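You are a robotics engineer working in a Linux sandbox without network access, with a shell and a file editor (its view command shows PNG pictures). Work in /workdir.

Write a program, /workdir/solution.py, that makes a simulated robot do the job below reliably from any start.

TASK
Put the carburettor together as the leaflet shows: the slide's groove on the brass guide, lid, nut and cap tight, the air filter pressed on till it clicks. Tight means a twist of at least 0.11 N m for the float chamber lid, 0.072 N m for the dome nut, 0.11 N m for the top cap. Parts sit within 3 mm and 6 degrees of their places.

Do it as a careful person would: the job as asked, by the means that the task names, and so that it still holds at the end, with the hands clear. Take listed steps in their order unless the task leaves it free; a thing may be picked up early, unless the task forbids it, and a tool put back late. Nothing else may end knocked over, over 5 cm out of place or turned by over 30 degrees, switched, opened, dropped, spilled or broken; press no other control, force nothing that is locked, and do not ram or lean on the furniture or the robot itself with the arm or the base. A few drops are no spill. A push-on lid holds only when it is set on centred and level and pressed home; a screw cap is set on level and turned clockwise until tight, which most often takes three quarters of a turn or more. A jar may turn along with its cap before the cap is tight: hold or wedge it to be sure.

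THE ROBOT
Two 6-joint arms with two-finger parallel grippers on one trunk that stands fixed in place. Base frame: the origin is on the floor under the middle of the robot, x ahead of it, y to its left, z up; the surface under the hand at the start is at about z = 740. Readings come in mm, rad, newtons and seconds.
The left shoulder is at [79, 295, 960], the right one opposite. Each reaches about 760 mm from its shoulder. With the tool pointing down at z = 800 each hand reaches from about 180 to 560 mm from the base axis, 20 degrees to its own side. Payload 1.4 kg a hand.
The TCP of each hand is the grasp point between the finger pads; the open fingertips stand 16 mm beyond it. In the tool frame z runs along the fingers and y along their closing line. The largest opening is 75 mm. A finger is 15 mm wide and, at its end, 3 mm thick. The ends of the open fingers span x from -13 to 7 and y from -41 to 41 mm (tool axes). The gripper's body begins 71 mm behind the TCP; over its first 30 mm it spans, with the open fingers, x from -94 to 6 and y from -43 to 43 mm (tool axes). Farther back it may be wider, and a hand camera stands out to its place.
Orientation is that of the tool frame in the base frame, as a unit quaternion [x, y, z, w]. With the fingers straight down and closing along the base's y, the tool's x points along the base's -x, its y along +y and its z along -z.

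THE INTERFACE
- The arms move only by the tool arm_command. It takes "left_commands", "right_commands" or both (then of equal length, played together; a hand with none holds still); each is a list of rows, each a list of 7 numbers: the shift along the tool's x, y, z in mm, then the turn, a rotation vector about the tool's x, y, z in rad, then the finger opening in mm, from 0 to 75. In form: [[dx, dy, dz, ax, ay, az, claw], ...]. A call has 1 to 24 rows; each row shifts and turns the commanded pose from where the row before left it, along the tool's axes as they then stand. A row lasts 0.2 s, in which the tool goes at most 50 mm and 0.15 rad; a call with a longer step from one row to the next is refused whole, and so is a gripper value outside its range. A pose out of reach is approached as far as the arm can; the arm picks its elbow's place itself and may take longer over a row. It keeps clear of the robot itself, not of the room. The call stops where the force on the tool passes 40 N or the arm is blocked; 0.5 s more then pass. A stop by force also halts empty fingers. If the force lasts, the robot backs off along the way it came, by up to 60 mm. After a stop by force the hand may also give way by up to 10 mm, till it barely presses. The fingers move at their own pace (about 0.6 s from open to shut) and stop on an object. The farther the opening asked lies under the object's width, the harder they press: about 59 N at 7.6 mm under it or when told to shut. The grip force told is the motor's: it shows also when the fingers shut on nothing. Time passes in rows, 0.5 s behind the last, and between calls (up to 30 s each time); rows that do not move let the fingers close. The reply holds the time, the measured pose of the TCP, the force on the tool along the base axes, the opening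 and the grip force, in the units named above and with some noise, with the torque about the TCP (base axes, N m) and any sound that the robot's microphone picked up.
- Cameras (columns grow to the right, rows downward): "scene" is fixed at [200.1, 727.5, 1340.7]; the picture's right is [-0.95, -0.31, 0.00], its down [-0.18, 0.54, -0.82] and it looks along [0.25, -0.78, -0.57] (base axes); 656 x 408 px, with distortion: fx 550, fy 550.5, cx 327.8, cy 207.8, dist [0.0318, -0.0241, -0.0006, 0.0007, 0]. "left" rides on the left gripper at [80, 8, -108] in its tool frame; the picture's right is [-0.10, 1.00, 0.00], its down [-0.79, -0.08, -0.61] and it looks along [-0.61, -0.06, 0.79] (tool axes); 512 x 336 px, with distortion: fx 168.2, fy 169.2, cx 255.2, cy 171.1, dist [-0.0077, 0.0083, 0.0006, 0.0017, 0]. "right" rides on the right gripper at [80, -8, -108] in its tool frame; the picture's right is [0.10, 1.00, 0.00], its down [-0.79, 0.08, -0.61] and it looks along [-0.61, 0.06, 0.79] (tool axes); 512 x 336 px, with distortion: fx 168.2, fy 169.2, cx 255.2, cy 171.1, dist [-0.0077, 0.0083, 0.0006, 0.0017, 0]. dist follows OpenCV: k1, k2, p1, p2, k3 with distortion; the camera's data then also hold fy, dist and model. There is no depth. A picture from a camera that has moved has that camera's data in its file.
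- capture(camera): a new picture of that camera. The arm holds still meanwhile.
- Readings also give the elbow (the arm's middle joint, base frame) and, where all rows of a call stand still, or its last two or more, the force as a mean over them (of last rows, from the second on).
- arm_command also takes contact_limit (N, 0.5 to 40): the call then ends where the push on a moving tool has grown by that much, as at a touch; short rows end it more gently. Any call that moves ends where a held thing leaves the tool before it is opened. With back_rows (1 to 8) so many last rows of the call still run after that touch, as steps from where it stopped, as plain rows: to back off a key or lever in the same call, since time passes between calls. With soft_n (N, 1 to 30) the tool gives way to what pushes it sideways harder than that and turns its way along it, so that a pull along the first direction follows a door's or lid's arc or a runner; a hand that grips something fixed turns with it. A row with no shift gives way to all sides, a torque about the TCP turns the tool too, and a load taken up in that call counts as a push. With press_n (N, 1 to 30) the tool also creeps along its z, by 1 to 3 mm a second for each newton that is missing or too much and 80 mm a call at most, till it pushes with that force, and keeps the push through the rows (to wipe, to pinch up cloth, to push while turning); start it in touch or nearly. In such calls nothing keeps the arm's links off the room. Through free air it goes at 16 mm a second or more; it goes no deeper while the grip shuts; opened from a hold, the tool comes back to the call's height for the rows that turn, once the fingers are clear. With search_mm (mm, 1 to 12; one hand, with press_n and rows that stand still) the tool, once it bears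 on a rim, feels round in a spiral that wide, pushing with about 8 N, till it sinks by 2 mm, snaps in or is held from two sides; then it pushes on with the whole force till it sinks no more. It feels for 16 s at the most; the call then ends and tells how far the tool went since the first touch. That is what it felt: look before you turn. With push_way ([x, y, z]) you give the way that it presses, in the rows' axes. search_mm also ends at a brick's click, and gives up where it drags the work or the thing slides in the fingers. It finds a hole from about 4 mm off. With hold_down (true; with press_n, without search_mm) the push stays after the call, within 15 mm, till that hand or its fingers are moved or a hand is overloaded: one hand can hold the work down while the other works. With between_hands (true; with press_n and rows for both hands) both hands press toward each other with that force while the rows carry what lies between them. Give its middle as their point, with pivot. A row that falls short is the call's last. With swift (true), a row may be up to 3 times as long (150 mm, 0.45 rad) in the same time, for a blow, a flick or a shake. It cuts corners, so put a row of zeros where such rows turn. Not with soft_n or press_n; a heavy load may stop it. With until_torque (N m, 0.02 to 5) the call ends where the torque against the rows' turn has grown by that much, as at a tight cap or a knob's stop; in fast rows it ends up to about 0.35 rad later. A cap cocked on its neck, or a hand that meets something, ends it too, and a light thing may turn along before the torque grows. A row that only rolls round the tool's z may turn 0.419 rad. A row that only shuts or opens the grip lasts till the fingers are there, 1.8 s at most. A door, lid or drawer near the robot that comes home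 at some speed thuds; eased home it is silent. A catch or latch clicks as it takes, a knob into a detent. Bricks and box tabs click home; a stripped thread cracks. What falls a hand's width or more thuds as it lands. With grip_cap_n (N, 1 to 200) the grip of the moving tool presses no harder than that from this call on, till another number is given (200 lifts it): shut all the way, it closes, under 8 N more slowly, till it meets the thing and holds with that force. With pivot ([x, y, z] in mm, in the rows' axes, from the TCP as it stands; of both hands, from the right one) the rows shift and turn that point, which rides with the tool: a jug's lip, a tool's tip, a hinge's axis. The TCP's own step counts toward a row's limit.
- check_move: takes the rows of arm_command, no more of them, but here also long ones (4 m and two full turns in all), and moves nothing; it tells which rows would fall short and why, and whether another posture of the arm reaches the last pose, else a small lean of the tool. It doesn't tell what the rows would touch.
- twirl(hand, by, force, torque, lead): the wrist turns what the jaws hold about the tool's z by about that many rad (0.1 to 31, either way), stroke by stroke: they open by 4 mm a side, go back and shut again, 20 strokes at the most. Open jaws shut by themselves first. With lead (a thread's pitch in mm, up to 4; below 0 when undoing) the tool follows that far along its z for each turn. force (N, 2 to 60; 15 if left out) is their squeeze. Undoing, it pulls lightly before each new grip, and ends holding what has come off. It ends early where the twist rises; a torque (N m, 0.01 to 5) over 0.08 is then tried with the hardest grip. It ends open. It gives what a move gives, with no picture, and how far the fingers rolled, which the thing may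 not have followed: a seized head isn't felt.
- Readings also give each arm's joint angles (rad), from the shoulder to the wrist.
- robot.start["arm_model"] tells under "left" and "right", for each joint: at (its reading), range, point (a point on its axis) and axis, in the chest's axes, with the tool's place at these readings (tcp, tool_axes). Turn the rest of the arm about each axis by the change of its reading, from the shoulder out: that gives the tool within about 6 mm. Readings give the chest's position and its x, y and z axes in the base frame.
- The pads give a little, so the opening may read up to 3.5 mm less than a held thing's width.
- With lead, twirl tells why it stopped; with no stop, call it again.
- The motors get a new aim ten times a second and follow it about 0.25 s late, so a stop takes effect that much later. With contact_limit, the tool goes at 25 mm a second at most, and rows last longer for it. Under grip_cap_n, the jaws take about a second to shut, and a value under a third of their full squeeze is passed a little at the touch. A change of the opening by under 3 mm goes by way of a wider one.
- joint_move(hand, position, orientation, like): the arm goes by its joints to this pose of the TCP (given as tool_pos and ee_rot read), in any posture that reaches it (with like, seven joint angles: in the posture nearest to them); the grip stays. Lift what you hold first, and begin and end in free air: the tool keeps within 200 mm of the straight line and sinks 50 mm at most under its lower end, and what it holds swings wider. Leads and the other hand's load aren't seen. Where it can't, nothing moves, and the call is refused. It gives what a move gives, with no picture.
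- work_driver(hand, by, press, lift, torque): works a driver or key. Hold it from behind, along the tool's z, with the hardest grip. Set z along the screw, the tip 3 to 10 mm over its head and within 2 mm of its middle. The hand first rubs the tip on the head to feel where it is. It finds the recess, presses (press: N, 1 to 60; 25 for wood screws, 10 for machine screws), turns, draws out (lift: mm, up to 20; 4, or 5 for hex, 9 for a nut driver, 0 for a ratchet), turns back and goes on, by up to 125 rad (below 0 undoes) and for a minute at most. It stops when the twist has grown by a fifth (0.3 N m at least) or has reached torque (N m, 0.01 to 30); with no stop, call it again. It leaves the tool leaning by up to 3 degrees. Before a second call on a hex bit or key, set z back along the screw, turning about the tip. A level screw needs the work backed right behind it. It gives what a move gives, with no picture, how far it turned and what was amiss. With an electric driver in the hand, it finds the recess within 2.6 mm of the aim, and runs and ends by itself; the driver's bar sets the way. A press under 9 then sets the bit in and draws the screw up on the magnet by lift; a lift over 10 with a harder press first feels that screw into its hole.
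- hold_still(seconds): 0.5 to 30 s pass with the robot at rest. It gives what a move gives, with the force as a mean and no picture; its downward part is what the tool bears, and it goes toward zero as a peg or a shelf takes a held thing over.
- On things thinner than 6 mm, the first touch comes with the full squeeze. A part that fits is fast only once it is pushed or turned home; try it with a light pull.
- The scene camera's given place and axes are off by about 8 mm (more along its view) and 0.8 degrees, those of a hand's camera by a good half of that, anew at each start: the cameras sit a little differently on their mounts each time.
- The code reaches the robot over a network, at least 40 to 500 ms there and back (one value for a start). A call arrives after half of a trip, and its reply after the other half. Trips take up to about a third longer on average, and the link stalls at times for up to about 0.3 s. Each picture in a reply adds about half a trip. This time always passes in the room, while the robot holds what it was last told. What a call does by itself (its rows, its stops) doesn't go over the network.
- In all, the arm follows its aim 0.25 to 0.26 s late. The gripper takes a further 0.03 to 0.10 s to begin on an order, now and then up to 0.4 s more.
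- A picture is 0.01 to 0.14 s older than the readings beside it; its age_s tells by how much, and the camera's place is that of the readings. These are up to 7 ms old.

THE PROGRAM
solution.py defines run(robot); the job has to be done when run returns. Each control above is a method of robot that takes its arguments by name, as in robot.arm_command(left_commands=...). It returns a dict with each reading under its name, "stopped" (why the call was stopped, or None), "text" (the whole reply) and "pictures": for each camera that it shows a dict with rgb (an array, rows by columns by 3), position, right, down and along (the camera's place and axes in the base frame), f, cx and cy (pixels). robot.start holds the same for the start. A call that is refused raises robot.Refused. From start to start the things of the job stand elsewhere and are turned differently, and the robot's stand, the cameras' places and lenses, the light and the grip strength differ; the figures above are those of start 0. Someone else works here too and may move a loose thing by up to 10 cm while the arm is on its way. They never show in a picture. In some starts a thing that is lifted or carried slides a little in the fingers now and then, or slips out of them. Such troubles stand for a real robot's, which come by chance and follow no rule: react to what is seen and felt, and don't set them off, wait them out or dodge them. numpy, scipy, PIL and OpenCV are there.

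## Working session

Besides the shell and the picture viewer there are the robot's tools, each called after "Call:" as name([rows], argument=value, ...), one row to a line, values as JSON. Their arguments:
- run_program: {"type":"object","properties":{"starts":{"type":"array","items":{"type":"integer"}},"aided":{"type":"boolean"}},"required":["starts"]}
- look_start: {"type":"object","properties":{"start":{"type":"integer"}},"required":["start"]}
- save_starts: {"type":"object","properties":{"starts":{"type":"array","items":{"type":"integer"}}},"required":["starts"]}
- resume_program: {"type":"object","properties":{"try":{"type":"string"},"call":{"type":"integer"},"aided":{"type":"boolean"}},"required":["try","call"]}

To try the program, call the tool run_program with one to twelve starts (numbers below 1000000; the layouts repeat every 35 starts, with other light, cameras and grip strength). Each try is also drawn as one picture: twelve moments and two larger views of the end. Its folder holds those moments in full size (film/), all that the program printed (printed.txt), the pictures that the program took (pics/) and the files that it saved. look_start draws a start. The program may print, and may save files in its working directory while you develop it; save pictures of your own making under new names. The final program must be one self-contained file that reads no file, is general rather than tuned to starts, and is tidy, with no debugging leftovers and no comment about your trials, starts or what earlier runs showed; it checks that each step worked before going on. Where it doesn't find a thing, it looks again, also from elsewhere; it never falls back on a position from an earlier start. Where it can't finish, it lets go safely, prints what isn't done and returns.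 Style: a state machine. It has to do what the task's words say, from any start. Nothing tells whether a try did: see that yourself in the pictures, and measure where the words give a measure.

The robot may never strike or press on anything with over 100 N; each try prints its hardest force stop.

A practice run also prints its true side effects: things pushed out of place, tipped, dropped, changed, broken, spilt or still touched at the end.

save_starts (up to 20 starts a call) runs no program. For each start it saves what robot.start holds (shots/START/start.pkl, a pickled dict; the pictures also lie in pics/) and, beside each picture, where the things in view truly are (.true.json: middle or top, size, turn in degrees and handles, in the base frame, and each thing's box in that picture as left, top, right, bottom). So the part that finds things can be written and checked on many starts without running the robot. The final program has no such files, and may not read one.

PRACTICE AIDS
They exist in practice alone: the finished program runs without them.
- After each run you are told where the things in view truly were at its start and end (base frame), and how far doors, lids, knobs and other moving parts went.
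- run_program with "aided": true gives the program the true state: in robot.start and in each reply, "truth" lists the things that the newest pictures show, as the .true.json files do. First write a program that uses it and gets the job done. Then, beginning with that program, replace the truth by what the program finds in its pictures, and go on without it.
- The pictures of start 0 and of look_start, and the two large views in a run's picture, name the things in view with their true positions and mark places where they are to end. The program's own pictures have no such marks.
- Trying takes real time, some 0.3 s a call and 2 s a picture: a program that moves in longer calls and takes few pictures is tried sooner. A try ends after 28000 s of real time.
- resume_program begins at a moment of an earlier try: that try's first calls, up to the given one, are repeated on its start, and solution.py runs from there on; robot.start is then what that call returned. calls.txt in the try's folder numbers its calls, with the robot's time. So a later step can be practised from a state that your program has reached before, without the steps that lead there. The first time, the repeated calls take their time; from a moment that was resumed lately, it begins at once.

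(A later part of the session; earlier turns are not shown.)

```bash
cd /workdir/dev; cat src/00_head.py src/10_arm.py
```

```text
"""Assembles the carburettor with two soft arms that are steered by their hand cameras."""
from dataclasses import dataclass, field
from enum import Enum, auto

import cv2
import numpy as np
from scipy import sparse
from scipy.sparse.linalg import spsolve
from scipy.spatial import ConvexHull
from scipy.spatial.transform import Rotation

TABLE = 740.0                      # height of the bench top; lengths are in mm, angles in rad
UP = np.array([0.0, 0.0, 1.0])
DEG = np.pi / 180
LEVER = 200.0                      # mm that one rad counts for where shifts and turns are mixed


class Trouble(Exception):
    """A step did not work out."""


# ---------------------------------------------------------------- geometry

def turn(vector):
    return cv2.Rodrigues(np.asarray(vector, float))[0]


def turn_vector(matrix):
    return Rotation.from_matrix(matrix).as_rotvec()


def about_z(angle):
    """The rotation about the vertical by one angle, or by each of many."""
    cosine, sine, zero = np.cos(angle), np.sin(angle), np.zeros(np.shape(angle))
    return np.moveaxis([[cosine, -sine, zero], [sine, cosine, zero], [zero, zero, zero + 1]], (0, 1), (-2, -1))


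def wrap(angle, period=2 * np.pi):
    return (angle + period / 2) % period - period / 2


def unit(vectors):
    return vectors / np.maximum(np.linalg.norm(vectors, axis=-1, keepdims=True), 1e-9)


def length(vector):
    return float(np.linalg.norm(vector))


def heading(vector):
    return float(np.arctan2(vector[1], vector[0]))


def circle(radius, height, count):
    angle = np.linspace(0, 2 * np.pi, count, endpoint=False)
    return np.c_[radius * np.cos(angle), radius * np.sin(angle), np.full(count, height)]


def disc(radius):
    return cv2.getStructuringElement(cv2.MORPH_ELLIPSE, (2 * radius + 1,) * 2)


def blur(image, sigma):
    return cv2.GaussianBlur(image, (0, 0), sigma)


class Pose:
    """A place p and an orientation R, or a row of them."""

    def __init__(self, p=(0, 0, 0), R=None):
        self.p = np.array(p, float)
        self.R = np.eye(3) if R is None else np.array(R, float)

    def __matmul__(self, other):
        return Pose(self.p + (self.R @ other.p[..., None])[..., 0], self.R @ other.R)

    def __call__(self, points):
        return np.asarray(points, float) @ np.swapaxes(self.R, -1, -2) + (self.p[:, None] if self.p.ndim > 1 else self.p)

    def __getitem__(self, index):
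        return Pose(self.p[index], self.R[index])

    def inverse(self):
        return Pose(-self.R.T @ self.p, self.R.T)

    def shifted(self, shift):
        return Pose(self.p + shift, self.R)

    def raised(self, height):
        return self.shifted(np.multiply.outer(height, UP))

    def stepped(self, step):
        """This pose after a step of six numbers: a shift, and a turn times LEVER."""
        return Pose(self.p + step[:3], turn(step[3:] / LEVER) @ self.R)

    def step_to(self, other):
        return np.r_[other.p - self.p, LEVER * turn_vector(other.R @ self.R.T)]

    def turned_about(self, point, vector):
        R = turn(vector)
        return Pose(point + R @ (self.p - point), R @ self.R)

    @property
    def yaw(self):
        return heading(self.R[:, 0])

    @property
    def tilt(self):
        return float(np.arccos(np.clip(self.R[2, 2], -1, 1)))


def standing(x, y, yaw=0.0):
    return Pose([x, y, TABLE], about_z(yaw))


def tool_axes(yaw, lean=0.0):
    """Fingers down with the camera looking along yaw; a lean swings the fingertips that way."""
    return about_z(yaw) @ turn([0, -lean, 0]) @ np.diag([-1.0, 1.0, -1.0])


# ---------------------------------------------------------------- the hand's shape

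class Block:
    """A convex piece of the hand."""

    def __init__(self, corners):
        self.corners = np.array(corners, float)
        hull = ConvexHull(self.corners)
        self.planes = np.unique(hull.equations.round(6), axis=0)
        faces = []
        for face in self.corners[hull.simplices]:
            count = int(np.linalg.norm(face - np.roll(face, 1, 0), axis=1).max() / 4) + 1
            shares = [(i, j, count - i - j) for i in range(count + 1) for j in range(count + 1 - i)]
            faces.append(np.array(shares) @ face / count)
        points = np.vstack(faces)
        self.skin = np.vstack([self.corners, points[np.unique(points // 9, axis=0, return_index=True)[1]]])

    def heights(self, points):
        return points @ self.planes[:, :3].T + self.planes[:, 3]

    def hides(self, points, eye, margin):
        start, end = self.heights(points) - margin, self.heights(eye) - margin
        crossing = start / np.where(np.abs(start - end) < 1e-9, 1e-9, start - end)
        enter = np.where(start > 0, np.where(end < 0, crossing, 2), 0).max(1)
        return enter < np.where((end > 0) & (start <= 0), crossing, 1).min(1)


def box(xs, ys, zs):
    return Block([(x, y, z) for x in xs for y in ys for z in zs])


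# A finger in slices of (z, its far edge's x, its thickness), from the pad's face outward.
FINGER_SLICES = [(16, -4, 3), (3, -15, 5), (-57, -71, 26)]
FINGERS = {side: [Block([(x, side * y, z) for z, far, thick in pair for x in (7, far) for y in (0, thick)])
                  for pair in zip(FINGER_SLICES, FINGER_SLICES[1:])] for side in (-1, 1)}
PALM = [box((-94, 7), (-45, 45), (-101, -57)), box((-78, -10), (-34, 34), (-200, -101))]
CAMERA = Block([(x, y, z) for x, z in ((0, -110), (0, -150), (72, -92), (98, -108), (112, -135), (80, -155))
                for y in (-30, 30)])


def hand_blocks(opening):
    """The blocks of fingers and palm, each with its shift in the tool frame."""
    fingers = [(block, np.array([0, side * opening / 2, 0])) for side in FINGERS for block in FINGERS[side]]
    return fingers + [(block, np.zeros(3)) for block in PALM]


class Hand:
    """A hand at one place and opening."""

    def __init__(self, pose, opening):
        self.pose, self.blocks = pose, hand_blocks(opening)
        self.to_tool = pose.inverse()

    def hides(self, points, eye, margin=1.2):
        points, eye = self.to_tool(points), self.to_tool(eye)
        return np.any([block.hides(points - at, eye - at, margin) for block, at in self.blocks], 0)


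def hand_skin(opening):
    return np.vstack([block.skin + at for block, at in hand_blocks(opening) + [(CAMERA, 0)]])


# ---------------------------------------------------------------- the arms

STAND_FRONT, STAND_TOP, COLUMN = 150.0, 848.0, 45.0     # the robot's own stand, and the radius of an arm's foot


class Link:
    """The robot's controls; keeps the newest readings and the sounds heard."""

    def __init__(self, robot):
        self.robot = robot
        self.readings = robot.start
        self.sounds = []
        self.arms = []

    def heed(self, reply):
        """A call that is cut short is trouble, and leaves both arms' aims unknown."""
        fault = reply["stopped"] or next((reply[key] for key in reply if "reach" in key), None)
        if fault:
            for arm in self.arms:
                arm.regain_aim()
            raise Trouble(f"the arm stopped: {fault}")

    def call(self, name, **arguments):
        reply = getattr(self.robot, name)(**arguments)
        if "left_tool_pos" in reply:
            self.readings = reply
        self.sounds += [str(reply[key]) for key in reply if "sound" in key or "heard" in key]
        return reply


class Arm:
    """One arm, steered joint by joint: each motor's aim leads by what friction holds back."""

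    JOINTS = [0, 1, 3, 4, 5, 6]
    STIFFNESS = np.array([80.0, 80.0, 80.0, 10.0, 10.0, 10.0])            # N m per rad
    FRICTION = np.array([11.0, 29.0, 17.0, 23.0, 24.0, 15.0]) / 1000      # rad of lag, play included
    PLAY = np.array([3.6, 2.0, 0.0, 1.5, 3.0, 0.0]) / 1000                # rad that a link lags its motor
    SCATTER = np.array([3.0, 3.5, 5.0, 3.5, 3.0, 3.5]) / 1000             # rad by which a joint misses
    BIAS_GAIN = np.array([0.15, 0.3, 0.5, 0.3, 0.15, 0.15])
    FRICTION_GAIN = np.array([0.2, 0.35, 0.15, 0.25, 0.3, 0.3])

    def __init__(self, link, side):
        self.link, self.side = link, side
        link.arms.append(self)
        start = link.readings
        model = start["arm_model"][side]
        chest = Pose(start["chest position"], np.array(start["chest axes"]).T)
        self.zero = np.array(model["at"])[self.JOINTS]
        self.range = np.array(model["range"])[self.JOINTS]
        self.points = chest(np.array(model["point"])[self.JOINTS])
        self.axes = unit(np.array(model["axis"])[self.JOINTS] @ chest.R.T)
        axes = Rotation.from_matrix(np.array(model["tool_axes"]).T).as_matrix()
        self.tool_at_zero = chest @ Pose(model["tcp"], axes)
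        self.base = self.points[0]
        self.measure_links()
        self.seen_mount = self.tool_at_zero.inverse() @ given_pose(start["pictures"][side])
        self.cast = grey_of_gripper(start["pictures"][side])
        self.errors = np.zeros(15)          # joint offsets, the camera's step off its mount, the base's shift
        self.drift = Pose()                 # what the newest picture adds to the calibrated model
        self.aim = self.zero.copy()
        self.claw = 75.0
        self.bias = np.zeros(6)
        self.friction = self.FRICTION.copy()
        self.burden = 0.0                   # N that the hand carries

    # -- kinematics

    def measure_links(self):
        """Finds the links as complex numbers in the arm's upright plane, and which way each joint counts."""
        wrist = self.points[5] + self.axes[5] * (self.axes[5] @ (self.points[4] - self.points[5]))
        self.wrist = self.tool_at_zero.inverse()(wrist)
        flatten = about_z(heading(wrist - self.base)) @ [1, 0, 1j]
        self.links = np.diff(np.vstack([self.points[:4], wrist]), axis=0) @ flatten
        self.bends_at_zero = self.bends(self.tool_at_zero)
        self.senses = np.sign(self.bends(self.chain(self.zero + 0.05)[0]) - self.bends_at_zero)

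    def bends(self, poses):
        """The angles between the links for poses of the tool, in closed form."""
        wrist = poses.p + poses.R @ self.wrist - self.base
        way = np.arctan2(wrist[..., 1], wrist[..., 0])
        R = about_z(-way) @ poses.R
        pitch = np.arctan2(R[..., 0, 2], -R[..., 2, 2])
        shoulder, upper, fore, last = self.links
        span = np.hypot(wrist[..., 0], wrist[..., 1]) + 1j * (wrist[..., 2] + abs(last) * np.exp(1j * pitch)) - shoulder
        cosine = (abs(upper) ** 2 + abs(span) ** 2 - abs(fore) ** 2) / (2 * abs(upper) * abs(span))
        upper_pitch = np.angle(span) + np.arccos(np.clip(cosine, -1, 1))
        fore_pitch = np.angle(span - abs(upper) * np.exp(1j * upper_pitch))
        hinge = -np.cos(pitch)[..., None] * R[..., 0, :] - np.sin(pitch)[..., None] * R[..., 2, :]
        return np.stack([way, upper_pitch, fore_pitch - upper_pitch, pitch - fore_pitch,
                         np.arcsin(R[..., 1, 2]), np.arctan2(hinge[..., 1], hinge[..., 0])], -1)

    def chain(self, q):
        """The tool's pose at these joint angles, and each joint's point and axis."""
        R, p = np.eye(3), np.zeros(3)
        points, axes = np.empty((6, 3)), np.empty((6, 3))
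        for j in range(6):
            points[j], axes[j] = R @ self.points[j] + p, R @ self.axes[j]
            R = R @ turn(self.axes[j] * (q[j] - self.zero[j]))
            p = points[j] - R @ self.points[j]
        return Pose(p, R) @ self.tool_at_zero, points, axes

    def jacobian(self, q, point=None):
        tool, points, axes = self.chain(q)
        at = tool.p if point is None else point
        return tool, np.vstack([np.cross(axes, at - points).T, LEVER * axes.T])

    def postures(self, poses):
        """The readings at which the tool truly is at a pose, or at each of many."""
        poses = (self.drift.inverse() @ poses).shifted(-self.errors[12:])
        return self.zero + self.senses * (self.bends(poses) - self.bends_at_zero) - self.offsets

    @property
    def offsets(self):
        return self.errors[:6] / LEVER

    @property
    def mount(self):
        return self.seen_mount.stepped(self.errors[6:12])

    def model_tool(self, q):
        return self.chain(q + self.offsets)[0].shifted(self.errors[12:])

    def model_camera(self, q):
        return self.model_tool(q) @ self.mount

    def pose_at(self, q):
        """Where the tool truly is when the joints read q."""
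        return self.drift @ self.model_tool(q)

    def solve(self, pose):
        """The exact readings for a pose."""
        q = self.postures(pose)
        if self.room(q) < 0:
            raise Trouble("a pose is out of reach")
        J = self.drift.R @ self.jacobian(q + self.offsets)[1].reshape(2, 3, 6)
        return q + np.linalg.solve(J.reshape(6, 6), self.pose_at(q).step_to(pose))

    def room(self, q):
        """How far the joints are from their ends and the elbow from stretching out."""
        return np.minimum(np.minimum(q - self.range[:, 0], self.range[:, 1] - q).min(-1), q[..., 2] - 0.45)

    def effort(self, poses):
        """How awkward poses are for the arm; endless where it has no room left."""
        q = self.postures(poses)
        room = self.room(q)
        effort = 0.1 * q[..., 5] ** 2 + 0.3 * (q[..., 4] - np.pi / 2) ** 2 + np.maximum(1.2 - q[..., 2], 0)
        return np.where(room > 0.06, effort + 4 * np.maximum(0.2 - room, 0), np.inf)

    def stand_gap(self, q, opening):
        """How far the hand stays from the robot's stand as the robot itself reckons it, for rows of readings."""
        tools = self.tool_at_zero
        for j in reversed(range(6)):
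            R = Rotation.from_rotvec(np.outer(q[:, j] - self.zero[j], self.axes[j])).as_matrix()
            tools = Pose(self.points[j] - R @ self.points[j], R) @ tools
        points = tools(hand_skin(opening))
        ahead, above = points[..., 0] - STAND_FRONT, points[..., 2] - STAND_TOP
        gaps = np.where((ahead > 0) & (above > 0), np.hypot(ahead, above), np.maximum(ahead, above))
        return np.minimum(gaps, np.linalg.norm((points - self.base)[..., :2], axis=-1) - COLUMN).min(-1)

    def lifted(self, q, angle):
        """A low posture with the shoulder raised by an angle and the hand kept upright as far as it goes."""
        angle = angle * np.clip((TABLE + 230 - self.pose_at(q).p[2]) / 100, 0, 1)
        return np.minimum(q + angle * np.array([0, -1, 0, 1, 0, 0]), np.maximum(self.range[:, 1] - 0.05, q))

    def bulk(self, q):
        """Balls (centre and radius) that hold the forearm and the hand."""
        tool, points, _ = self.chain(q)
        hand = tool([(-44, 0, -165), (-44, 0, -85), (70, 0, -125), (-12, 0, -25)])
        return np.vstack([np.linspace(points[2], points[3], 4), hand]), np.array([50, 50, 50, 70, 60, 62, 50, 42])

    # -- readings

    def reading(self, name):
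        return self.link.readings[self.side + "_" + name]

    @property
    def motors(self):
        """The joint readings, sharpened with the finer reading of the tool's place."""
        q = np.array(self.reading("joint angles"))[self.JOINTS]
        tool, J = self.jacobian(q)
        J = J[:3]
        return q + J.T @ np.linalg.solve(J @ J.T + 1e4 * np.eye(3), self.reading("tool_pos") - tool.p)

    @property
    def q(self):
        """The joint angles behind the gears' play."""
        motors = self.motors
        return motors - self.PLAY * np.clip((self.aim - motors - self.bias) / (0.5 * self.FRICTION), -1, 1)

    @property
    def pose(self):
        return self.pose_at(self.q)

    @property
    def opening(self):
        return float(self.reading("opening"))

    # -- moving

    def rows_to(self, aims, claw):
        """Rows that take the motors' aim through the given joint angles."""
        rows, here, last = [], self.chain(self.aim)[0], self.aim
        for aim in aims:
            size = np.abs(here.step_to(self.chain(aim)[0]))
            count = int(max(length(size[:3]) / 40, length(size[3:]) / LEVER / 0.13)) + 1
            for i in range(1, count + 1):
                there = self.chain(last + (aim - last) * i / count)[0]
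                step = here.inverse() @ there
                rows.append([*step.p.tolist(), *turn_vector(step.R).tolist(), float(claw)])
                here = there
            last = aim
        return rows

    def play(self, aims, claw=None, **options):
        self.claw = self.claw if claw is None else claw
        aims = [np.clip(aim, self.range[:, 0] + 0.01, self.range[:, 1] - 0.01) for aim in aims]
        rows = self.rows_to(aims, self.claw)
        self.aim = aims[-1]
        for i in range(0, len(rows), 24):
            self.link.heed(self.link.call("arm_command", **{self.side + "_commands": rows[i:i + 24]}, **options))

    def regain_aim(self):
        """Gives the motors a known aim again, where they stand."""
        self.aim = self.motors
        tool = self.chain(self.aim)[0]
        try:
            self.link.call("joint_move", hand=self.side, position=tool.p.tolist(),
                           orientation=Rotation.from_matrix(tool.R).as_quat().tolist(),
                           like=np.insert(self.aim, 2, 0.0).tolist())
        except self.link.robot.Refused:
            pass

    def lead(self, q, way):
        """How far the aims must lie beyond q for the joints to move that way."""
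        return self.bias + way * self.friction + self.strain(q, UP * self.burden)

    def strain(self, q, force, point=None):
        """How far the aims must lie beyond q for the tool to push with a force at a point."""
        point = None if point is None else self.drift.inverse()(point) - self.errors[12:]
        return self.jacobian(q + self.offsets, point)[1][:3].T @ force / 1000 / self.STIFFNESS

    def push(self, path, forces, point):
        """Moves along a path of angles while the tool pushes with the forces at a point."""
        aims, held, way = [], self.q, np.zeros(6)
        for i, (q, force) in enumerate(zip(path, forces)):
            ahead = path[min(i + 1, len(path) - 1)] - held
            way = np.clip(0.5 * way + ahead / 0.008, -1, 1)
            aims.append(q + self.lead(q, 0.8 * way) + self.strain(q, force, point))
            held = q
        self.play(aims + aims[-1:])

    def relax(self):
        """Puts the aims where the joints are, so that the arm pushes on nothing."""
        aim = self.q + self.lead(self.q, 0)
        self.play([(self.aim + aim) / 2, aim])

    def follow(self, path, claw=None, free=True):
        """Moves the joints along a path of angles, the aim leading each joint the way it goes.

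        In free air it also learns how far the aims have to lead."""
        held = since = self.q
        aim, way, aims = self.aim, np.zeros(6), []
        for i, q in enumerate(path):
            ahead = path[min(i + 2, len(path) - 1)] - held
            new = np.where(np.abs(ahead) > 0.003, np.sign(ahead), way)
            if i == 0:
                aims.append(np.where(new != 0, held + self.lead(held, 0.8 * new), aim))
            since, way = np.where(new != way, held, since), new
            held = np.where((q - held) * way > 0, q, held)
            aim = np.where(way != 0, held + self.lead(held, way), aim)
            aims.append(aim)
        self.play(aims + aims[-1:], claw)
        if free:
            self.learn(way, (self.q - since) * way > 0.006, np.abs(held - since) > 0.006)

    def learn(self, way, slid, should_slide):
        """Joints that slid show how far they lag behind the aim; those that stuck, how far at least."""
        surprise = self.aim - self.q - self.lead(self.q, way)
        if np.abs(surprise * slid).max() > 0.045:
            note('   aim lost', surprise * 1000) #dev
            return self.regain_aim()
        surprise = np.where(slid | should_slide, np.clip(surprise, -0.015, 0.015), 0)
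        self.bias = np.clip(self.bias + self.BIAS_GAIN * surprise, -0.03, 0.03)
        self.friction = np.clip(self.friction + self.FRICTION_GAIN * surprise * way,
                                0.4 * self.FRICTION, 2 * self.FRICTION)

    def glide(self, goal, pace=6.0, free=True):
        """Moves the tool in a straight line, by pace mm a row."""
        here = self.pose
        step = here.step_to(goal)
        count = int(max(length(step[:3]), 1.3 * length(step[3:])) / pace) + 1
        self.follow([self.solve(here.stepped(step * (i + 1) / count)) for i in range(count)], free=free)

    def unbend(self):
        """Takes joints that have come too near their ends back into their range."""
        q = self.q
        if self.room(q) < 0.03:
            inside = np.clip(q, np.maximum(self.range[:, 0] + 0.05, [-9, -9, 0.5, -9, -9, -9]), self.range[:, 1] - 0.05)
            self.follow(list(np.linspace(q, inside, 4)[1:]), free=False)

    def edge(self, goal, point, joints):
        """Moves a point of the tool a short way toward its goal with some joints; the others stay put."""
        q = self.q
        J = self.jacobian(q + self.offsets, self.chain(q + self.offsets)[0](point))[1][:, joints]
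        weights = np.array([1, 1, 1, 0.2, 0.2, 0.2])
        step = np.zeros(6)
        step[joints] = np.linalg.lstsq(J * weights[:, None], np.r_[self.miss(goal, point), 0, 0, 0], rcond=None)[0]
        count = int(length(self.miss(goal, point)) / 2) + 1
        self.follow(list(np.linspace(q, q + step, count + 1)[1:]), free=False)

    def arc(self, centre, angle):
        """Joint angles that take the tool round an upright axis, as far as the arm reaches."""
        poses = turned_by(self.pose, np.linspace(0, angle, int(abs(angle) / 0.11) + 2)[1:], centre)
        reachable = np.cumprod(self.room(self.postures(poses)) > 0.01).sum()
        return [self.solve(pose) for pose in poses[:max(reachable, 1)]]

    def lower(self, depth):
        """Lowers the tool straight down, but not far against a hindrance; returns the depth that is missing."""
        start, asked, sunk = self.pose, 0.0, 0.0
        while sunk < depth - 0.7 and asked < sunk + 7:
            asked = max(asked, sunk) + np.clip(depth + 0.5 - max(asked, sunk), 2.5, 4)
            self.glide(start.raised(-asked), 2.5, free=False)
            sunk = start.p[2] - self.pose.p[2]
        return depth - sunk

    def miss(self, goal, point=(0, 0, 0)):
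        """The shift that takes a point of the tool to where it is at goal."""
        return goal(point) - self.pose(point)

    def trim(self, goal, allowed, point=(0, 0, 0), spare=None, tries=8):
        """Nudges single joints till a point of the tool is at its goal.

        allowed: the miss that may remain along and about the base axes (mm and degrees).
        spare: a joint that will take up its share of the miss later, which may be 3 mm."""
        scale = np.array(allowed, float) * [1, 1, 1, DEG * LEVER, DEG * LEVER, DEG * LEVER]
        for attempt in range(tries + 1):
            q, pose = self.q, self.pose
            miss = np.r_[self.miss(goal, point), pose.step_to(goal)[3:]]
            J = self.jacobian(q + self.offsets, self.chain(q + self.offsets)[0](point))[1]
            weights = np.diag(1 / scale)
            if spare is not None:
                way = J[:, spare] / length(J[:3, spare])
                share = way * [1, 1, 1, 0, 0, 0]
                weights = np.vstack([weights @ (np.eye(6) - np.outer(way, share)), share / 3])
            miss, J = weights @ miss, weights @ J
            if np.abs(miss).max() < 1 or attempt == tries:
                return np.abs(miss).max() < 1
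            best = (np.inf, None)
            for choice in np.mgrid[(slice(2),) * 6].reshape(6, -1).T[1:].astype(bool):
                A, step = J[:, choice], np.zeros(6)
                step[choice] = np.linalg.solve(A.T @ A + 20 * np.eye(choice.sum()), A.T @ miss)
                noise = ((A * self.SCATTER[choice]) ** 2).sum()
                cost = ((miss - J @ step) ** 4).sum() ** 0.5 + 0.4 * noise + 0.02 * choice.sum()
                best = min(best, (cost, step), key=lambda option: option[0])
            self.nudge(best[1])

    def nudge(self, step):
        """Turns joints by small angles; a step too small to break a joint loose starts with one back."""
        q = self.q
        small = (step != 0) & (np.abs(step) < 0.008)
        back = q + np.where(small, step, 0) + small * 0.014 * np.sign(self.jacobian(q)[1][2] + 1e-9)
        goal = q + step
        count = int(np.abs(step).max() / 0.04) + 2
        self.follow([back] * (3 * small.any()) + list(np.linspace(back, goal, count + 1)[1:]))

    def grip(self, claw, **options):
        self.play([self.aim] * 2, claw, **options)

    def holds(self, width):
        return width - 4.5 < self.opening < width + 3


def play_together(plans):
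    """Sends each arm its aims, in one call."""
    rows = {arm.side + "_commands": arm.rows_to(aims, arm.claw) for arm, aims in plans.items()}
    for arm, aims in plans.items():
        arm.aim = aims[-1]
    arm.link.heed(arm.link.call("arm_command", **rows))
```

```bash
cd /workdir/dev; cat src/50_bench.py src/40_parts.py
```

```text
# ---------------------------------------------------------------- what the robot knows of the bench

class Plan:
    """A plan view of the bench in cells; rows run along x and columns along y."""

    CORNER, CELL, SHAPE = np.array([40, -520]), 2, (420, 520)

    @classmethod
    def cells(cls, points):
        cells = np.clip(((points[..., :2] - cls.CORNER) / cls.CELL + 0.5).astype(int), 0, np.array(cls.SHAPE) - 1)
        return cells[..., 0], cells[..., 1]

    @classmethod
    def inside(cls, mask):
        """How far each cell lies inside a mask, in mm."""
        return cls.CELL * cv2.distanceTransform(np.uint8(mask), cv2.DIST_L2, 5)

    @classmethod
    def patches(cls, mask, least):
        """The outlines of those patches of a mask that cover more than least mm2."""
        mask = cv2.morphologyEx(np.uint8(mask), cv2.MORPH_OPEN, disc(3))
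        outlines = cv2.findContours(mask, cv2.RETR_EXTERNAL, cv2.CHAIN_APPROX_SIMPLE)[0]
        return [outline for outline in outlines if cv2.contourArea(outline) * cls.CELL ** 2 > least]

    @classmethod
    def filled(cls, outline):
        return cv2.fillPoly(np.zeros(cls.SHAPE, np.uint8), [outline], 1) > 0


def map_ground(views):
    """The mat's mask, and the heights of what is not bench: the leaflet leans back, the rest is low."""
    total, weight = np.zeros(Plan.SHAPE + (4,)), np.full(Plan.SHAPE + (1,), 1e-12)
    for view in views:
        layers = np.dstack([view.red, view.yellow, view.light, view.bench, view.free_of([])]).astype(np.float32)
        flat, depth = view.from_above(layers, Plan.CORNER, Plan.SHAPE, cell=Plan.CELL)
        worth = ((flat[..., 4] > 0.99) & (depth < 600))[..., None] / depth[..., None] ** 2
        total, weight = total + flat[..., :4] * worth, weight + worth
    red, yellow, light, bench = np.moveaxis(total / weight, 2, 0)
    patches = Plan.patches((bench > 0.6) & (red - yellow > 0.035), 20000)
    if not patches:
        raise Trouble("the mat is not in sight")
    mat = Plan.filled(cv2.convexHull(max(patches, key=cv2.contourArea)))
    other = cv2.morphologyEx(np.uint8((bench < 0.5) & ~mat), cv2.MORPH_OPEN, disc(14))
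    other[:np.flatnonzero(mat.any(1))[0] + 15] = 0
    heights = np.clip(1.5 * Plan.inside(other) - 20, 0, 55)
    white = (np.hypot(red, yellow) < 0.15) & (light > np.median(light[mat]) + 0.45)
    off_mat = Plan.inside(~mat)
    for outline in Plan.patches(cv2.morphologyEx(np.uint8(white), cv2.MORPH_CLOSE, disc(10)) & other, 10000):
        leaflet = Plan.filled(outline)
        heights = np.maximum(heights, leaflet * np.minimum(1.9 * (off_mat - off_mat[leaflet].min() + 4), 270))
    return mat, np.float32(TABLE + heights)


class Relief:
    """How high things stand, widened by three margins."""

    MARGINS = TIGHT, FAIR, WIDE = 4, 8, 16

    def __init__(self, ground, things):
        self.heights = ground.copy()
        for shape, place in things:
            points = place(shape.skin)
            np.maximum.at(self.heights, Plan.cells(points), points[:, 2])
        self.widened = {margin: cv2.dilate(self.heights, disc(margin // Plan.CELL)) for margin in self.MARGINS}

    def gap(self, points, margin):
        """How far a set of points, or each of many sets, stays above everything."""
        return (points[..., 2] - self.widened[margin][Plan.cells(points)]).min(-1)

    def hover(self, points):
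        """By how much points must rise before they may swing about."""
        return 12 - self.gap(points, self.WIDE)


@dataclass
class Load:
    """A part in a hand; hold is its pose in the tool frame."""
    part: Part
    arm: Arm
    hold: Pose

    @property
    def pose(self):
        return self.arm.pose @ self.hold


def hold_of(part, tool, place):
    """A standing part's pose in a hand that has shut on it: the pads centre it and set it square."""
    if not part.keyed:
        place = Pose(place.p, about_z(heading(tool.R[:, 1]) - np.pi / 2))
    hold = tool.inverse() @ place
    axis = hold.R[:, 2]
    return Pose(hold.p * [1, 0, 1], turn(np.cross(axis, unit(axis * [1, 0, 1]))) @ hold.R)


SEEN, CLEAR = 0.22, 0.35    # shares of a part's edges that show: at least, and beyond doubt
FOUND = 0.1                 # how sure a search has to be
SLID = 1.6                  # mm by which a held part must have moved to count as slid


def gap_between(arm, q, other, other_q):
    (centres, radii), (other_centres, other_radii) = arm.bulk(q), other.bulk(other_q)
    return (np.linalg.norm(centres[:, None] - other_centres, axis=2) - radii[:, None] - other_radii).min()


class Bench:
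    """The arms, the map and the places of the parts; moves the arms without touching anything."""

    def __init__(self, robot):
        self.link = Link(robot)
        self.arms = [Arm(self.link, side) for side in ("left", "right")]
        self.map = BenchMap()
        self.mat = None
        self.ground = np.full(Plan.SHAPE, TABLE, np.float32)
        self.places = {}                # of the parts that stand on the bench
        self.fitted = {}                # the poses of those on the body, in its frame
        self.assembly = BODY.shape
        self.load = None
        self.stand_margin = 20.0        # the least gap between a hand and the robot's stand
        self.groove = np.zeros(180)     # what speaks for each turn of the slide's groove

    def other(self, arm):
        return self.arms[arm is self.arms[0]]

    def shape(self, part):
        return self.assembly if part is BODY else part.shape

    def handle(self, part):
        """The width and the height at which a part is gripped."""
        if part is BODY and CAP in self.fitted:
            return CAP.width, CAP.seat.p[2] + CAP.grip
        return part.width, part.grip

    def assembled(self, but=None):
        return Shape(BODY.shape.solids + [solid.moved(pose) for part, pose in self.fitted.items()
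                                          if part is not but for solid in part.shape.solids])

    def put_on(self, part, pose):
        self.fitted[part] = pose
        self.assembly = self.assembled()

    def take_off(self, part):
        del self.fitted[part]
        self.assembly = self.assembled()

    def things(self, *but):
        return [(self.shape(part), place) for part, place in self.places.items() if part not in but]

    def screens(self, but=None):
        """What may hide a part from a camera."""
        held = [(self.shape(self.load.part), self.load.pose)] if self.load and self.load.part is not but else []
        return self.things(but) + held

    def relief(self, *but):
        return Relief(self.ground, self.things(*but))

    # -- looking

    def capture(self, arm):
        return View(self.link.call("capture", camera=arm.side)["pictures"][arm.side], arm)

    def look(self, arm):
        """Takes a picture and corrects the arm's pose by the map."""
        view = self.capture(arm)
        if self.map.locate(view, (8, 4)):
            arm.drift = view.pose @ arm.model_camera(view.q).inverse()
            self.map.add(view)
        else: note('   not located') #dev
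        keep(self, view) #dev
        return view

    def with_groove(self, view, pose):
        """The slide's pose, turned to where this view and the earlier ones show its groove."""
        self.groove = self.groove + groove_scores(view, pose, self.screens(but=SLIDE))
        angle = groove_turn(self.groove)[0]
        self.groove = np.roll(self.groove, -round(angle / (2 * DEG)))
        note('   groove %.0f conf %.2f' % (angle / DEG, groove_turn(self.groove)[1])) #dev
        return pose @ Pose(R=about_z(angle))

    def search(self, views, part, centres):
        """The place of a part among the centres, first on the mat, and the share of its edges that fit there."""
        cells = Plan.cells(centres)
        on_mat = Plan.inside(~self.mat)[cells] < 10
        for among in (on_mat, ~on_mat & (self.ground[cells] < TABLE + 5) & (centres[:, 0] > STAND_FRONT + 20)):
            place, share, sure = find(views, part, self.shape(part), centres[among], self.screens(but=part))
            note('   search', part.name, place and place.p[:2], '%.2f %.2f' % (share, sure)) #dev
            if sure > FOUND and share > SEEN:
                return place, share
        return None, 0.0

    def search_all(self, views):
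        """Finds the parts that are not on the body."""
        centres = np.array([(x, y, TABLE) for x in range(140, 760, 4) for y in range(-360, 360, 4)], float)
        self.places.clear()
        for part in BY_LOOKS:
            place = None if part in self.fitted else self.search(views, part, centres)[0]
            if place and part is SLIDE:
                self.groove[:] = 0
                for view in nearest_views(views, place.p + 30 * UP, 8):
                    place = self.with_groove(view, place)
            if place:
                self.places[part] = place

    def sight(self, view, part):
        """Finds a standing part at or near its place; returns whether that has changed much."""
        known = self.places[part]
        place, share = settle([view], part, self.shape(part), known, 4, self.screens(but=part))
        note('   sight', part.name, known.step_to(place)[[0, 1, 5]] / [1, 1, LEVER * DEG], '%.2f' % share, versus(part, place)) #dev
        if share < CLEAR:
            other, other_share = self.search([view], part, known.p + level_shifts(130, 3))
            if other_share > share + 0.1:
                place, share = other, other_share
                self.groove *= part is not SLIDE
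        if share < SEEN:
            del self.places[part]
            raise Trouble(f"the {part.name} is not where it was")
        self.places[part] = self.with_groove(view, place) if part is SLIDE else place
        step = known.step_to(self.places[part])
        return length(step[:3]) > 8 or (part.keyed and abs(step[5]) > 8 * DEG * LEVER)

    def sight_turned(self, view, centre, most):
        """Finds the body after it may have turned about a centre by up to an angle; returns by how much it has."""
        known, screens, best = self.places[BODY], self.screens(but=BODY), (-np.inf, None)
        for place in turned_by(known, np.sign(most) * np.arange(-8 * DEG, abs(most) + 12 * DEG, 8 * DEG), centre):
            others = shifted_by(place, level_shifts(7, 1.4))
            totals = edge_totals([view], self.assembly, place, others, screens)
            best = max(best, (totals.max(), others[totals.argmax()]), key=lambda option: option[0])
        self.places[BODY] = best[1]
        self.sight(view, BODY)
        return wrap(self.places[BODY].yaw - known.yaw)

    def sight_load(self, view):
        """Finds the held part between the fingers; returns whether it has slid there."""
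        load, shape = self.load, self.shape(self.load.part)
        known = view.tool @ load.hold
        across = unit(np.cross(view.tool.R[:, 1], known([0, 0, shape.height / 2]) - view.pose.p))
        axes = np.c_[across, view.tool.R[:, 1], np.cross(across, view.tool.R[:, 1])]
        pose = best_of([view], shape, known, shifted_by(known, np.outer(np.arange(-6, 6.1, 0.5), across)))
        pose, share = refine([view], shape, pose, (3, 0.3, 0, 0, 0, 0), axes=axes)
        if load.part in LOPSIDED:
            pose, share = refine([view], shape, pose, (0.5, 0.3, 0, 0, 0, 20))
        slid = abs((pose.p - known.p) @ across) > SLID
        if load.part is SLIDE:
            self.groove *= not slid
            pose = self.with_groove(view, pose)
        note('   load', load.part.name, known.step_to(pose)[:3] @ axes, '%.2f' % share, versus(load.part, pose), 'SLID' * bool(slid)) #dev
        load.hold = view.tool.inverse() @ pose
        return slid

    def sight_facing(self, view):
        """Finds the held filter behind the body from the other hand, which looks along the tube."""
        known, screens = self.load.pose, [(self.assembly, self.places[BODY])]
        pose = best_of([view], FILTER.shape, known, shifted_by(known, level_shifts(6, 0.6) @ known.R.T), screens)
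        pose, share = refine([view], FILTER.shape, pose, (3, 3, 0, 0, 0, 0), axes=pose.R, screens=screens)
        note('   facing', known.step_to(pose)[:3], '%.2f' % share, versus(FILTER, pose)) #dev
        if share > SEEN and length(pose.p - known.p) > 1:
            self.load.hold = self.load.arm.pose.inverse() @ pose

    def sight_fitted(self, view, part):
        """How far a fitted part stands proud of its seat, and the share of its edges that show."""
        body = self.places[BODY]
        pose, screens = body @ self.fitted[part], [(self.assembled(but=part), body)]
        shifts = np.outer(np.arange(-4, 6.1, 0.5), pose.R[:, 2])
        pose = best_of([view], part.shape, pose, shifted_by(pose, shifts), screens)
        pose, share = refine([view], part.shape, pose, (0, 0, 5, 0, 0, 0), axes=pose.R, screens=screens)
        return (body @ part.seat).inverse()(pose.p)[2], share

    def sight_spout(self, view):
        """By how much the union is turned off its seat, or None if its spout does not show."""
        body = self.places[BODY]
        seat, others = body @ UNION.seat, self.assembled(but=UNION)
        angles, green = np.arange(-180, 180) * DEG, np.tanh(np.maximum(-view.red - 0.12, 0) / 0.15)
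        points = turned_by(seat, angles)([(x, y, 6.5) for x in (-13, -16, -19, -22) for y in (-2, 0, 2)]).reshape(-1, 3)
        seen = view.shows(points) & ~others.hides(body.inverse()(points), body.inverse()(view.pose.p))
        scores = (view.sample(green, view.project(points)) * seen).reshape(len(angles), -1).sum(1)
        if scores.max() < 2.5:
            return None
        place, screens = seat @ Pose(R=about_z(angles[scores.argmax()])), [(others, body)]
        place = best_of([view], UNION.shape, place, turned_by(place, np.arange(-8, 9) * DEG), screens)
        angle = wrap(refine([view], UNION.shape, place, (0, 0, 0, 0, 0, 200), screens=screens)[0].yaw - seat.yaw)
        self.put_on(UNION, UNION.seat @ Pose(R=about_z(angle)))
        return angle

    # -- moving

    def skin(self, arm, claw):
        """The hand and its load in the tool frame."""
        if self.load and self.load.arm is arm:
            return np.vstack([hand_skin(arm.opening), self.load.hold(self.shape(self.load.part).skin[::3])])
        return hand_skin(max(arm.opening, claw or 0))

    def rise(self, arm, least=0.0, relief=None):
        """Lifts the hand straight up till it may swing about, or as far as the arm reaches."""
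        pose = arm.pose
        heights = np.arange(max(least, (relief or self.relief()).hover(pose(self.skin(arm, None)))), 3, -3.0)
        heights = [height for height in heights if arm.room(arm.postures(pose.raised(height))) > 0.03]
        if heights:
            arm.glide(pose.raised(heights[0]), 7)

    def travel(self, arm, goal, claw=None, relief=None):
        """Swings the arm to a pose of the tool, arching over whatever is in the way."""
        arm.drift = Pose()
        relief, skin, other = relief or self.relief(), self.skin(arm, claw), self.other(arm)
        other_q, start, end = other.q, arm.q, arm.solve(goal)

        def free(path):
            """Whether the path keeps its distances; where an end is nearer than that, it gets no nearer."""
            poses = [arm.pose_at(q) for q in path]
            over = np.array([relief.gap(pose(skin), Relief.FAIR) for pose in poses])
            away = [np.array([length((pose.p - poses[i].p)[:2]) for pose in poses]) for i in (0, -1)]
            least = np.minimum(*[over[i] - 1 + np.maximum(away[i] - 15, 0) for i in (0, -1)])
            others = [(arm.stand_gap(np.array(path), 75), self.stand_margin + 12),
                      (np.array([gap_between(arm, q, other, other_q) for q in path]), 10)]
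            return (over >= np.minimum(least, 6)).all() and all(
                gaps.min() >= min(gaps[0] - 2, gaps[-1] - 2, wanted) for gaps, wanted in others)

        middle = arm.solve(Pose([360, 0.55 * arm.base[1], 880], tool_axes(0)))
        for by_way_of in ([], [middle], [np.r_[middle[:5], start[5]], np.r_[middle[:5], end[5]]]):
            for lift in (0, 0.03, 0.06, 0.1, 0.15, 0.22, 0.3):
                stops = [start] + [arm.lifted(q, lift) for q in [start, *by_way_of, end]] + [end]
                if free([start] + along(stops, 0.025)):
                    return arm.follow(along(stops, 0.09), claw)
        raise Trouble(f"the {arm.side} arm finds no free way")

    def park(self, arm, relief=None):
        goal = Pose([270, np.sign(arm.base[1]) * 300, 980], tool_axes(0))
        if length(arm.pose.step_to(goal)) > 40:
            self.rise(arm, relief=relief)
            self.travel(arm, goal, relief=relief)


def along(stops, pace):
    """Joint angles along a broken line, about pace apart, closer at its ends."""
    marks = np.r_[0, np.cumsum(np.abs(np.diff(stops, axis=0)).sum(1) + 1e-6)]
    share = np.linspace(0, 1, int(marks[-1] / pace) + 4)[1:]
    share = 0.6 * share + 0.4 * share * share * (3 - 2 * share)
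    return list(np.stack([np.interp(share * marks[-1], marks, joint) for joint in np.transpose(stops)], 1))


# ---------------------------------------------------------------- the parts

# Colours as log(red / green) and log(green / blue), and how far each may stray.
GREY, BRASS, GREEN = (0.01, 0.03, 0.1, 0.12), (0.22, 0.62, 0.2, 0.22), (-0.6, 0.43, 0.4, 0.3)
WIRE, MAT = (0.095, 0.09, 0.07, 0.06), (0.26, 0.16, 0.07, 0.06)


class Mark:
    """A round patch of one colour on a part; the colour is not expected around it."""

    def __init__(self, colour, height, radius, x=0.0, around=0.6):
        inside = np.vstack([[0, 0, height], circle(0.7 * radius, height, 6)])
        self.colour, self.around = colour, around
        self.points = np.vstack([inside, circle(radius + 4, height, 8)]) + [x, 0, 0]


@dataclass(eq=False)
class Part:
    """What a part looks like, how it is held and where it goes; places are in the body's frame."""
    name: str
    shape: Shape
    marks: list
    width: float                 # between the fingers
    grip: float                  # height of the pads over its foot
    force: float                 # of the grip, N
    seat: Pose = field(default_factory=Pose)     # of its foot when it is home
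    mouth: float = 0.0           # height at which its foot meets the bore, stud or thread
    depth: float = 0.0           # how far the hand takes it past the mouth
    thread: float = 0.0          # rad from the first bite to its seat
    keyed: bool = False          # whether its turn matters

    def at_height(self, height):
        return Pose([self.seat.p[0], 0, height])


ALONG_X, ALONG_Y = turn([0, np.pi / 2, 0]), turn([-np.pi / 2, 0, 0])

# The body's origin is under the tower; x points to the brass screw and the guide, -y out of the intake.
CHAMBER, TUBE_HEIGHT, TUBE_END = -46.0, 33.7, 34.0
DOME = [(7 * np.cos(angle), 9.3 + 7 * np.sin(angle)) for angle in np.linspace(0, np.pi / 2, 7)]

BODY = Part("body", Shape([
    Solid([(19.3, 0), (19.7, 50)], [(19.7, 50), (15.3, 50), (19.3, 0)], Pose([CHAMBER, 0, 0])),
    Solid([(16, 0), (16, 5), (13.6, 14), (13.6, 76)], [(13.6, 76), (8.8, 76), (16, 0)]),
    Solid([(11.4, -TUBE_END), (12.4, -33), (12.4, -27), (13.2, -27), (13.2, 25.5), (14.1, 25.5), (14.1, 32),
           (12.1, TUBE_END)],
          [(8.7, -TUBE_END), (11.4, -TUBE_END), (13.2, -27), (14.1, 25.5), (9, TUBE_END), (12.1, TUBE_END)],
          Pose([0, 0, TUBE_HEIGHT], ALONG_Y)),
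    Solid([(2, 12), (2, 20), (4.3, 20), (4.3, 24.4)], [(4.3, 24.4)], Pose([0, 0, 28.8], ALONG_X))]),
    [Mark(GREY, 75, 13.6, around=0.4), Mark(GREY, 49, 19.7, CHAMBER), Mark(GREY, 40, 13.6, around=0)],
    width=27.2, grip=64, force=55, keyed=True)
FLOAT = Part("float", Shape([
    Solid([(11, 0), (13.7, 2.8), (13.7, 22.6), (11, 26), (1, 26), (1, 36)], [(13.7, 2.8), (13.7, 22.6), (11, 26)])]),
    [Mark(BRASS, 22, 13.7)], width=27.4, grip=18, force=25, seat=Pose([CHAMBER, 0, 12]), mouth=50, depth=8)
LID = Part("lid", Shape([
    Solid([(15, 0), (15, 5.2), (20.8, 5.2), (20.8, 13.6), (9, 13.6), (9, 14.8), (3.8, 14.8), (3.8, 34)],
          [(20.8, 5.2), (20.8, 13.6), (3.8, 34)])]),
    [Mark(GREY, 13, 20.8), Mark(BRASS, 28, 3, around=0.3)],
    width=41.6, grip=12, force=45, seat=Pose([CHAMBER, 0, 45]), mouth=50, depth=2, thread=1080 * DEG)
UNION = Part("union", Shape([
    Solid([(8.8, 0), (8.8, 9.9), (8.1, 10.8)], [(8.8, 0), (8.8, 9.9), (3.9, 10.8)]),
    Solid([(2.7, -23), (2.7, -8)], [(2.7, -23)], Pose([0, 0, 5.8], ALONG_X))]),
    [Mark(GREEN, 8, 8.8), Mark(GREEN, 6, 2.5, -17, around=0.3)],
    width=17.6, grip=8.5, force=25, seat=Pose([CHAMBER, 0, 61]), mouth=79, depth=16, keyed=True)
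NUT = Part("nut", Shape([Solid([(7.4, 0), (7.4, 9)] + DOME, [(7.4, 0)])]), [Mark(BRASS, 8, 7)],
           width=14.5, grip=10.5, force=45, seat=Pose([CHAMBER, 0, 71.8]), mouth=79, depth=1, thread=2180 * DEG)
SLIDE = Part("slide", Shape([Solid([(8.5, 0), (8.5, 30), (2.9, 30), (2.9, 33)], [(8.5, 0), (8.5, 30)])]),
             [Mark(GREY, 30, 8.5, around=0.8)],
             width=17, grip=26, force=25, seat=Pose([0, 0, 24]), mouth=76, depth=15, keyed=True)
SPRING = Part("spring", Shape([Solid([(6, 0), (6, 30)], [(5.5, 0), (5.5, 30)])]),
              [Mark(WIRE, 22, 5.5), Mark(WIRE, 8, 5.5)],
              width=12, grip=25, force=12, seat=Pose([0, 0, 54]), mouth=76, depth=13)
CAP = Part("cap", Shape([
    Solid([(16.6, 0), (16.6, 9.6), (13.2, 14), (9.2, 18), (3.5, 20), (3.5, 25), (2.2, 25), (2.2, 29)],
          [(16.6, 0), (16.6, 9.6)])]),
    [Mark(GREY, 9, 16.6), Mark(BRASS, 24, 2.5, around=0.3)],
    width=33.2, grip=8, force=45, seat=Pose([0, 0, 70]), mouth=76, depth=3, thread=1080 * DEG)
FILTER = Part("filter", Shape([
    Solid([(17, 0), (17, 9.6), (24.6, 9.6), (24.6, 10.8), (23.7, 10.8), (23.7, 25), (24.6, 25), (24.6, 26),
           (12, 27.3), (0, 28)], [(17, 0), (24.6, 9.6), (24.6, 25.5)])]),
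    [Mark(GREY, 26, 24.6, around=0.8)],
    width=48, grip=18, force=50, seat=Pose([0, -27, TUBE_HEIGHT], ALONG_Y.T @ about_z(-np.pi / 2)))

STEPS = [FLOAT, LID, UNION, NUT, SLIDE, SPRING, CAP, FILTER]           # in the leaflet's order
BY_LOOKS = [BODY, FILTER, UNION, LID, CAP, FLOAT, NUT, SLIDE, SPRING]  # the easiest to tell first
LOPSIDED = (BODY, UNION)                                               # their outlines show their turn


# ---------------------------------------------------------------- finding parts

def colour_scores(views, masks, marks, places):
    """How well the marks' colours show with the part at each of the places."""
    score = 0
    for mark in marks:
        points, sums, counts = places(mark.points), 0, 0
        for view, free in zip(views, masks):
            pixels = view.project(points)
            nearness = (200 / np.linalg.norm(places.p - view.pose.p, axis=1))[:, None] ** 2
            weight = view.sample(free, pixels) * nearness
            sums, counts = sums + view.likeness(mark.colour, pixels) * weight, counts + weight
        inside, around = (sums[:, part].sum(1) / (counts[:, part].sum(1) + 0.5) for part in (slice(7), slice(7, 15)))
        score = score + np.maximum(inside - mark.around * around, 0) / len(marks)
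    return score


def turned_places(centres, yaws):
    """Upright poses at each centre with each yaw."""
    return Pose(np.repeat(centres, len(yaws), 0), about_z(np.tile(yaws, len(centres))))


def peaks(scores, keys, apart, count=10):
    """The indices of the best scores whose keys lie apart."""
    scores, found = scores.copy(), []
    while len(found) < count and scores.max(initial=0) > 0.08:
        found.append(scores.argmax())
        scores[np.linalg.norm(keys - keys[found[-1]], axis=1) < apart] = 0
    return found


def settle(views, part, shape, place, reach, screens):
    """Moves a standing part onto its edges; returns the place and the share of edges that fit."""
    place = best_of(views, shape, place, shifted_by(place, level_shifts(reach, 1.2)), screens)
    if part not in LOPSIDED:
        return refine(views, shape, place, LEVEL, screens=screens)
    for _ in range(4):
        before = place.yaw
        place = best_of(views, shape, place, turned_by(place, np.arange(-14, 15) * DEG), screens)
        place = best_of(views, shape, place, shifted_by(place, level_shifts(2.4, 0.8)), screens)
        if abs(wrap(place.yaw - before)) < 5 * DEG:
            break
    return refine(views, shape, place, LEVEL_TURNED, screens=screens)


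def find(views, part, shape, centres, known):
    """The likeliest place of a standing part among the centres, the share of its edges that fit, and how sure it is."""
    masks = [view.free_of(known) for view in views]
    places = turned_places(centres, [0.0])
    scores = colour_scores(views, masks, part.marks[:1] if part in LOPSIDED else part.marks, places)
    places = places[peaks(scores, centres, 14)]
    if part in LOPSIDED and len(places.p):
        places = turned_places(places.p, np.arange(0, 360, 8) * DEG)
        scores = colour_scores(views, masks, part.marks, places)
        places = places[peaks(scores, np.c_[places.p, 30 * places.R[:, 0]], 14, 16)]
    best = (None, 0.0, 0.0)
    for place in places:
        near = nearest_views(views, place.p + UP * shape.height / 2)
        place, share = settle(near, part, shape, place, 3 + shape.radius / 8, known)
        sure = share * colour_scores(views, masks, part.marks, place[None])[0]
        best = max(best, (place, share, sure), key=lambda found: found[2])
        if DEBUG is not None: DEBUG.append((part.name, place, share, sure)) #dev
    return best


def nearest_views(views, point, count=5):
    return sorted((view for view in views if view.shows(point[None])[0]),
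                  key=lambda view: length(view.pose.p - point))[:count]


def groove_scores(view, place, screens=()):
    """How much a view speaks for each turn of the slide, in steps of 2 degrees from its present one."""
    free = view.free_of(screens)

    def ring(radius, height):
        pixels = view.project(place(circle(radius, height, 180)))
        tones = np.stack([view.sample(image, pixels) for image in (view.light, view.red, view.yellow)], 1)
        seen = view.sample(free, pixels)
        return [(np.roll(tones, shift, 0), np.roll(seen, shift) > 0.9) for shift in (0, 14, -14)]

    (middle, a), (before, b), (after, c) = ring(7.2, 30)
    notch = np.minimum(before - middle, after - middle)[:, 0] + 3 * np.minimum(middle - before, middle - after)[:, 1]
    score = np.tanh(notch / 0.4) * (a & b & c)
    facing = circle(1, 0, 180) @ unit(place.inverse()(view.pose.p) * [1, 1, 0])
    for height in (6, 12, 18, 24):
        (middle, a), (before, b), (after, c) = ring(7.8, height)
        bar = np.minimum(before - middle, after - middle)[:, 0]
        score += 0.4 * np.tanh(bar / 0.4) * (a & b & c) * np.clip(2.5 * (facing - 0.4), 0, 1)
    return np.maximum(score, -0.2) * (200 / length(view.pose.p - place.p)) ** 2


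def groove_turn(scores):
    """The turn that the scores speak for, and by how much it beats any other."""
    scores = sum(np.roll(scores, shift) for shift in range(-3, 4)) / 7
    best = scores.argmax()
    return wrap(best * 2 * DEG), scores[best] - np.roll(scores, -best)[15:-15].max()
```

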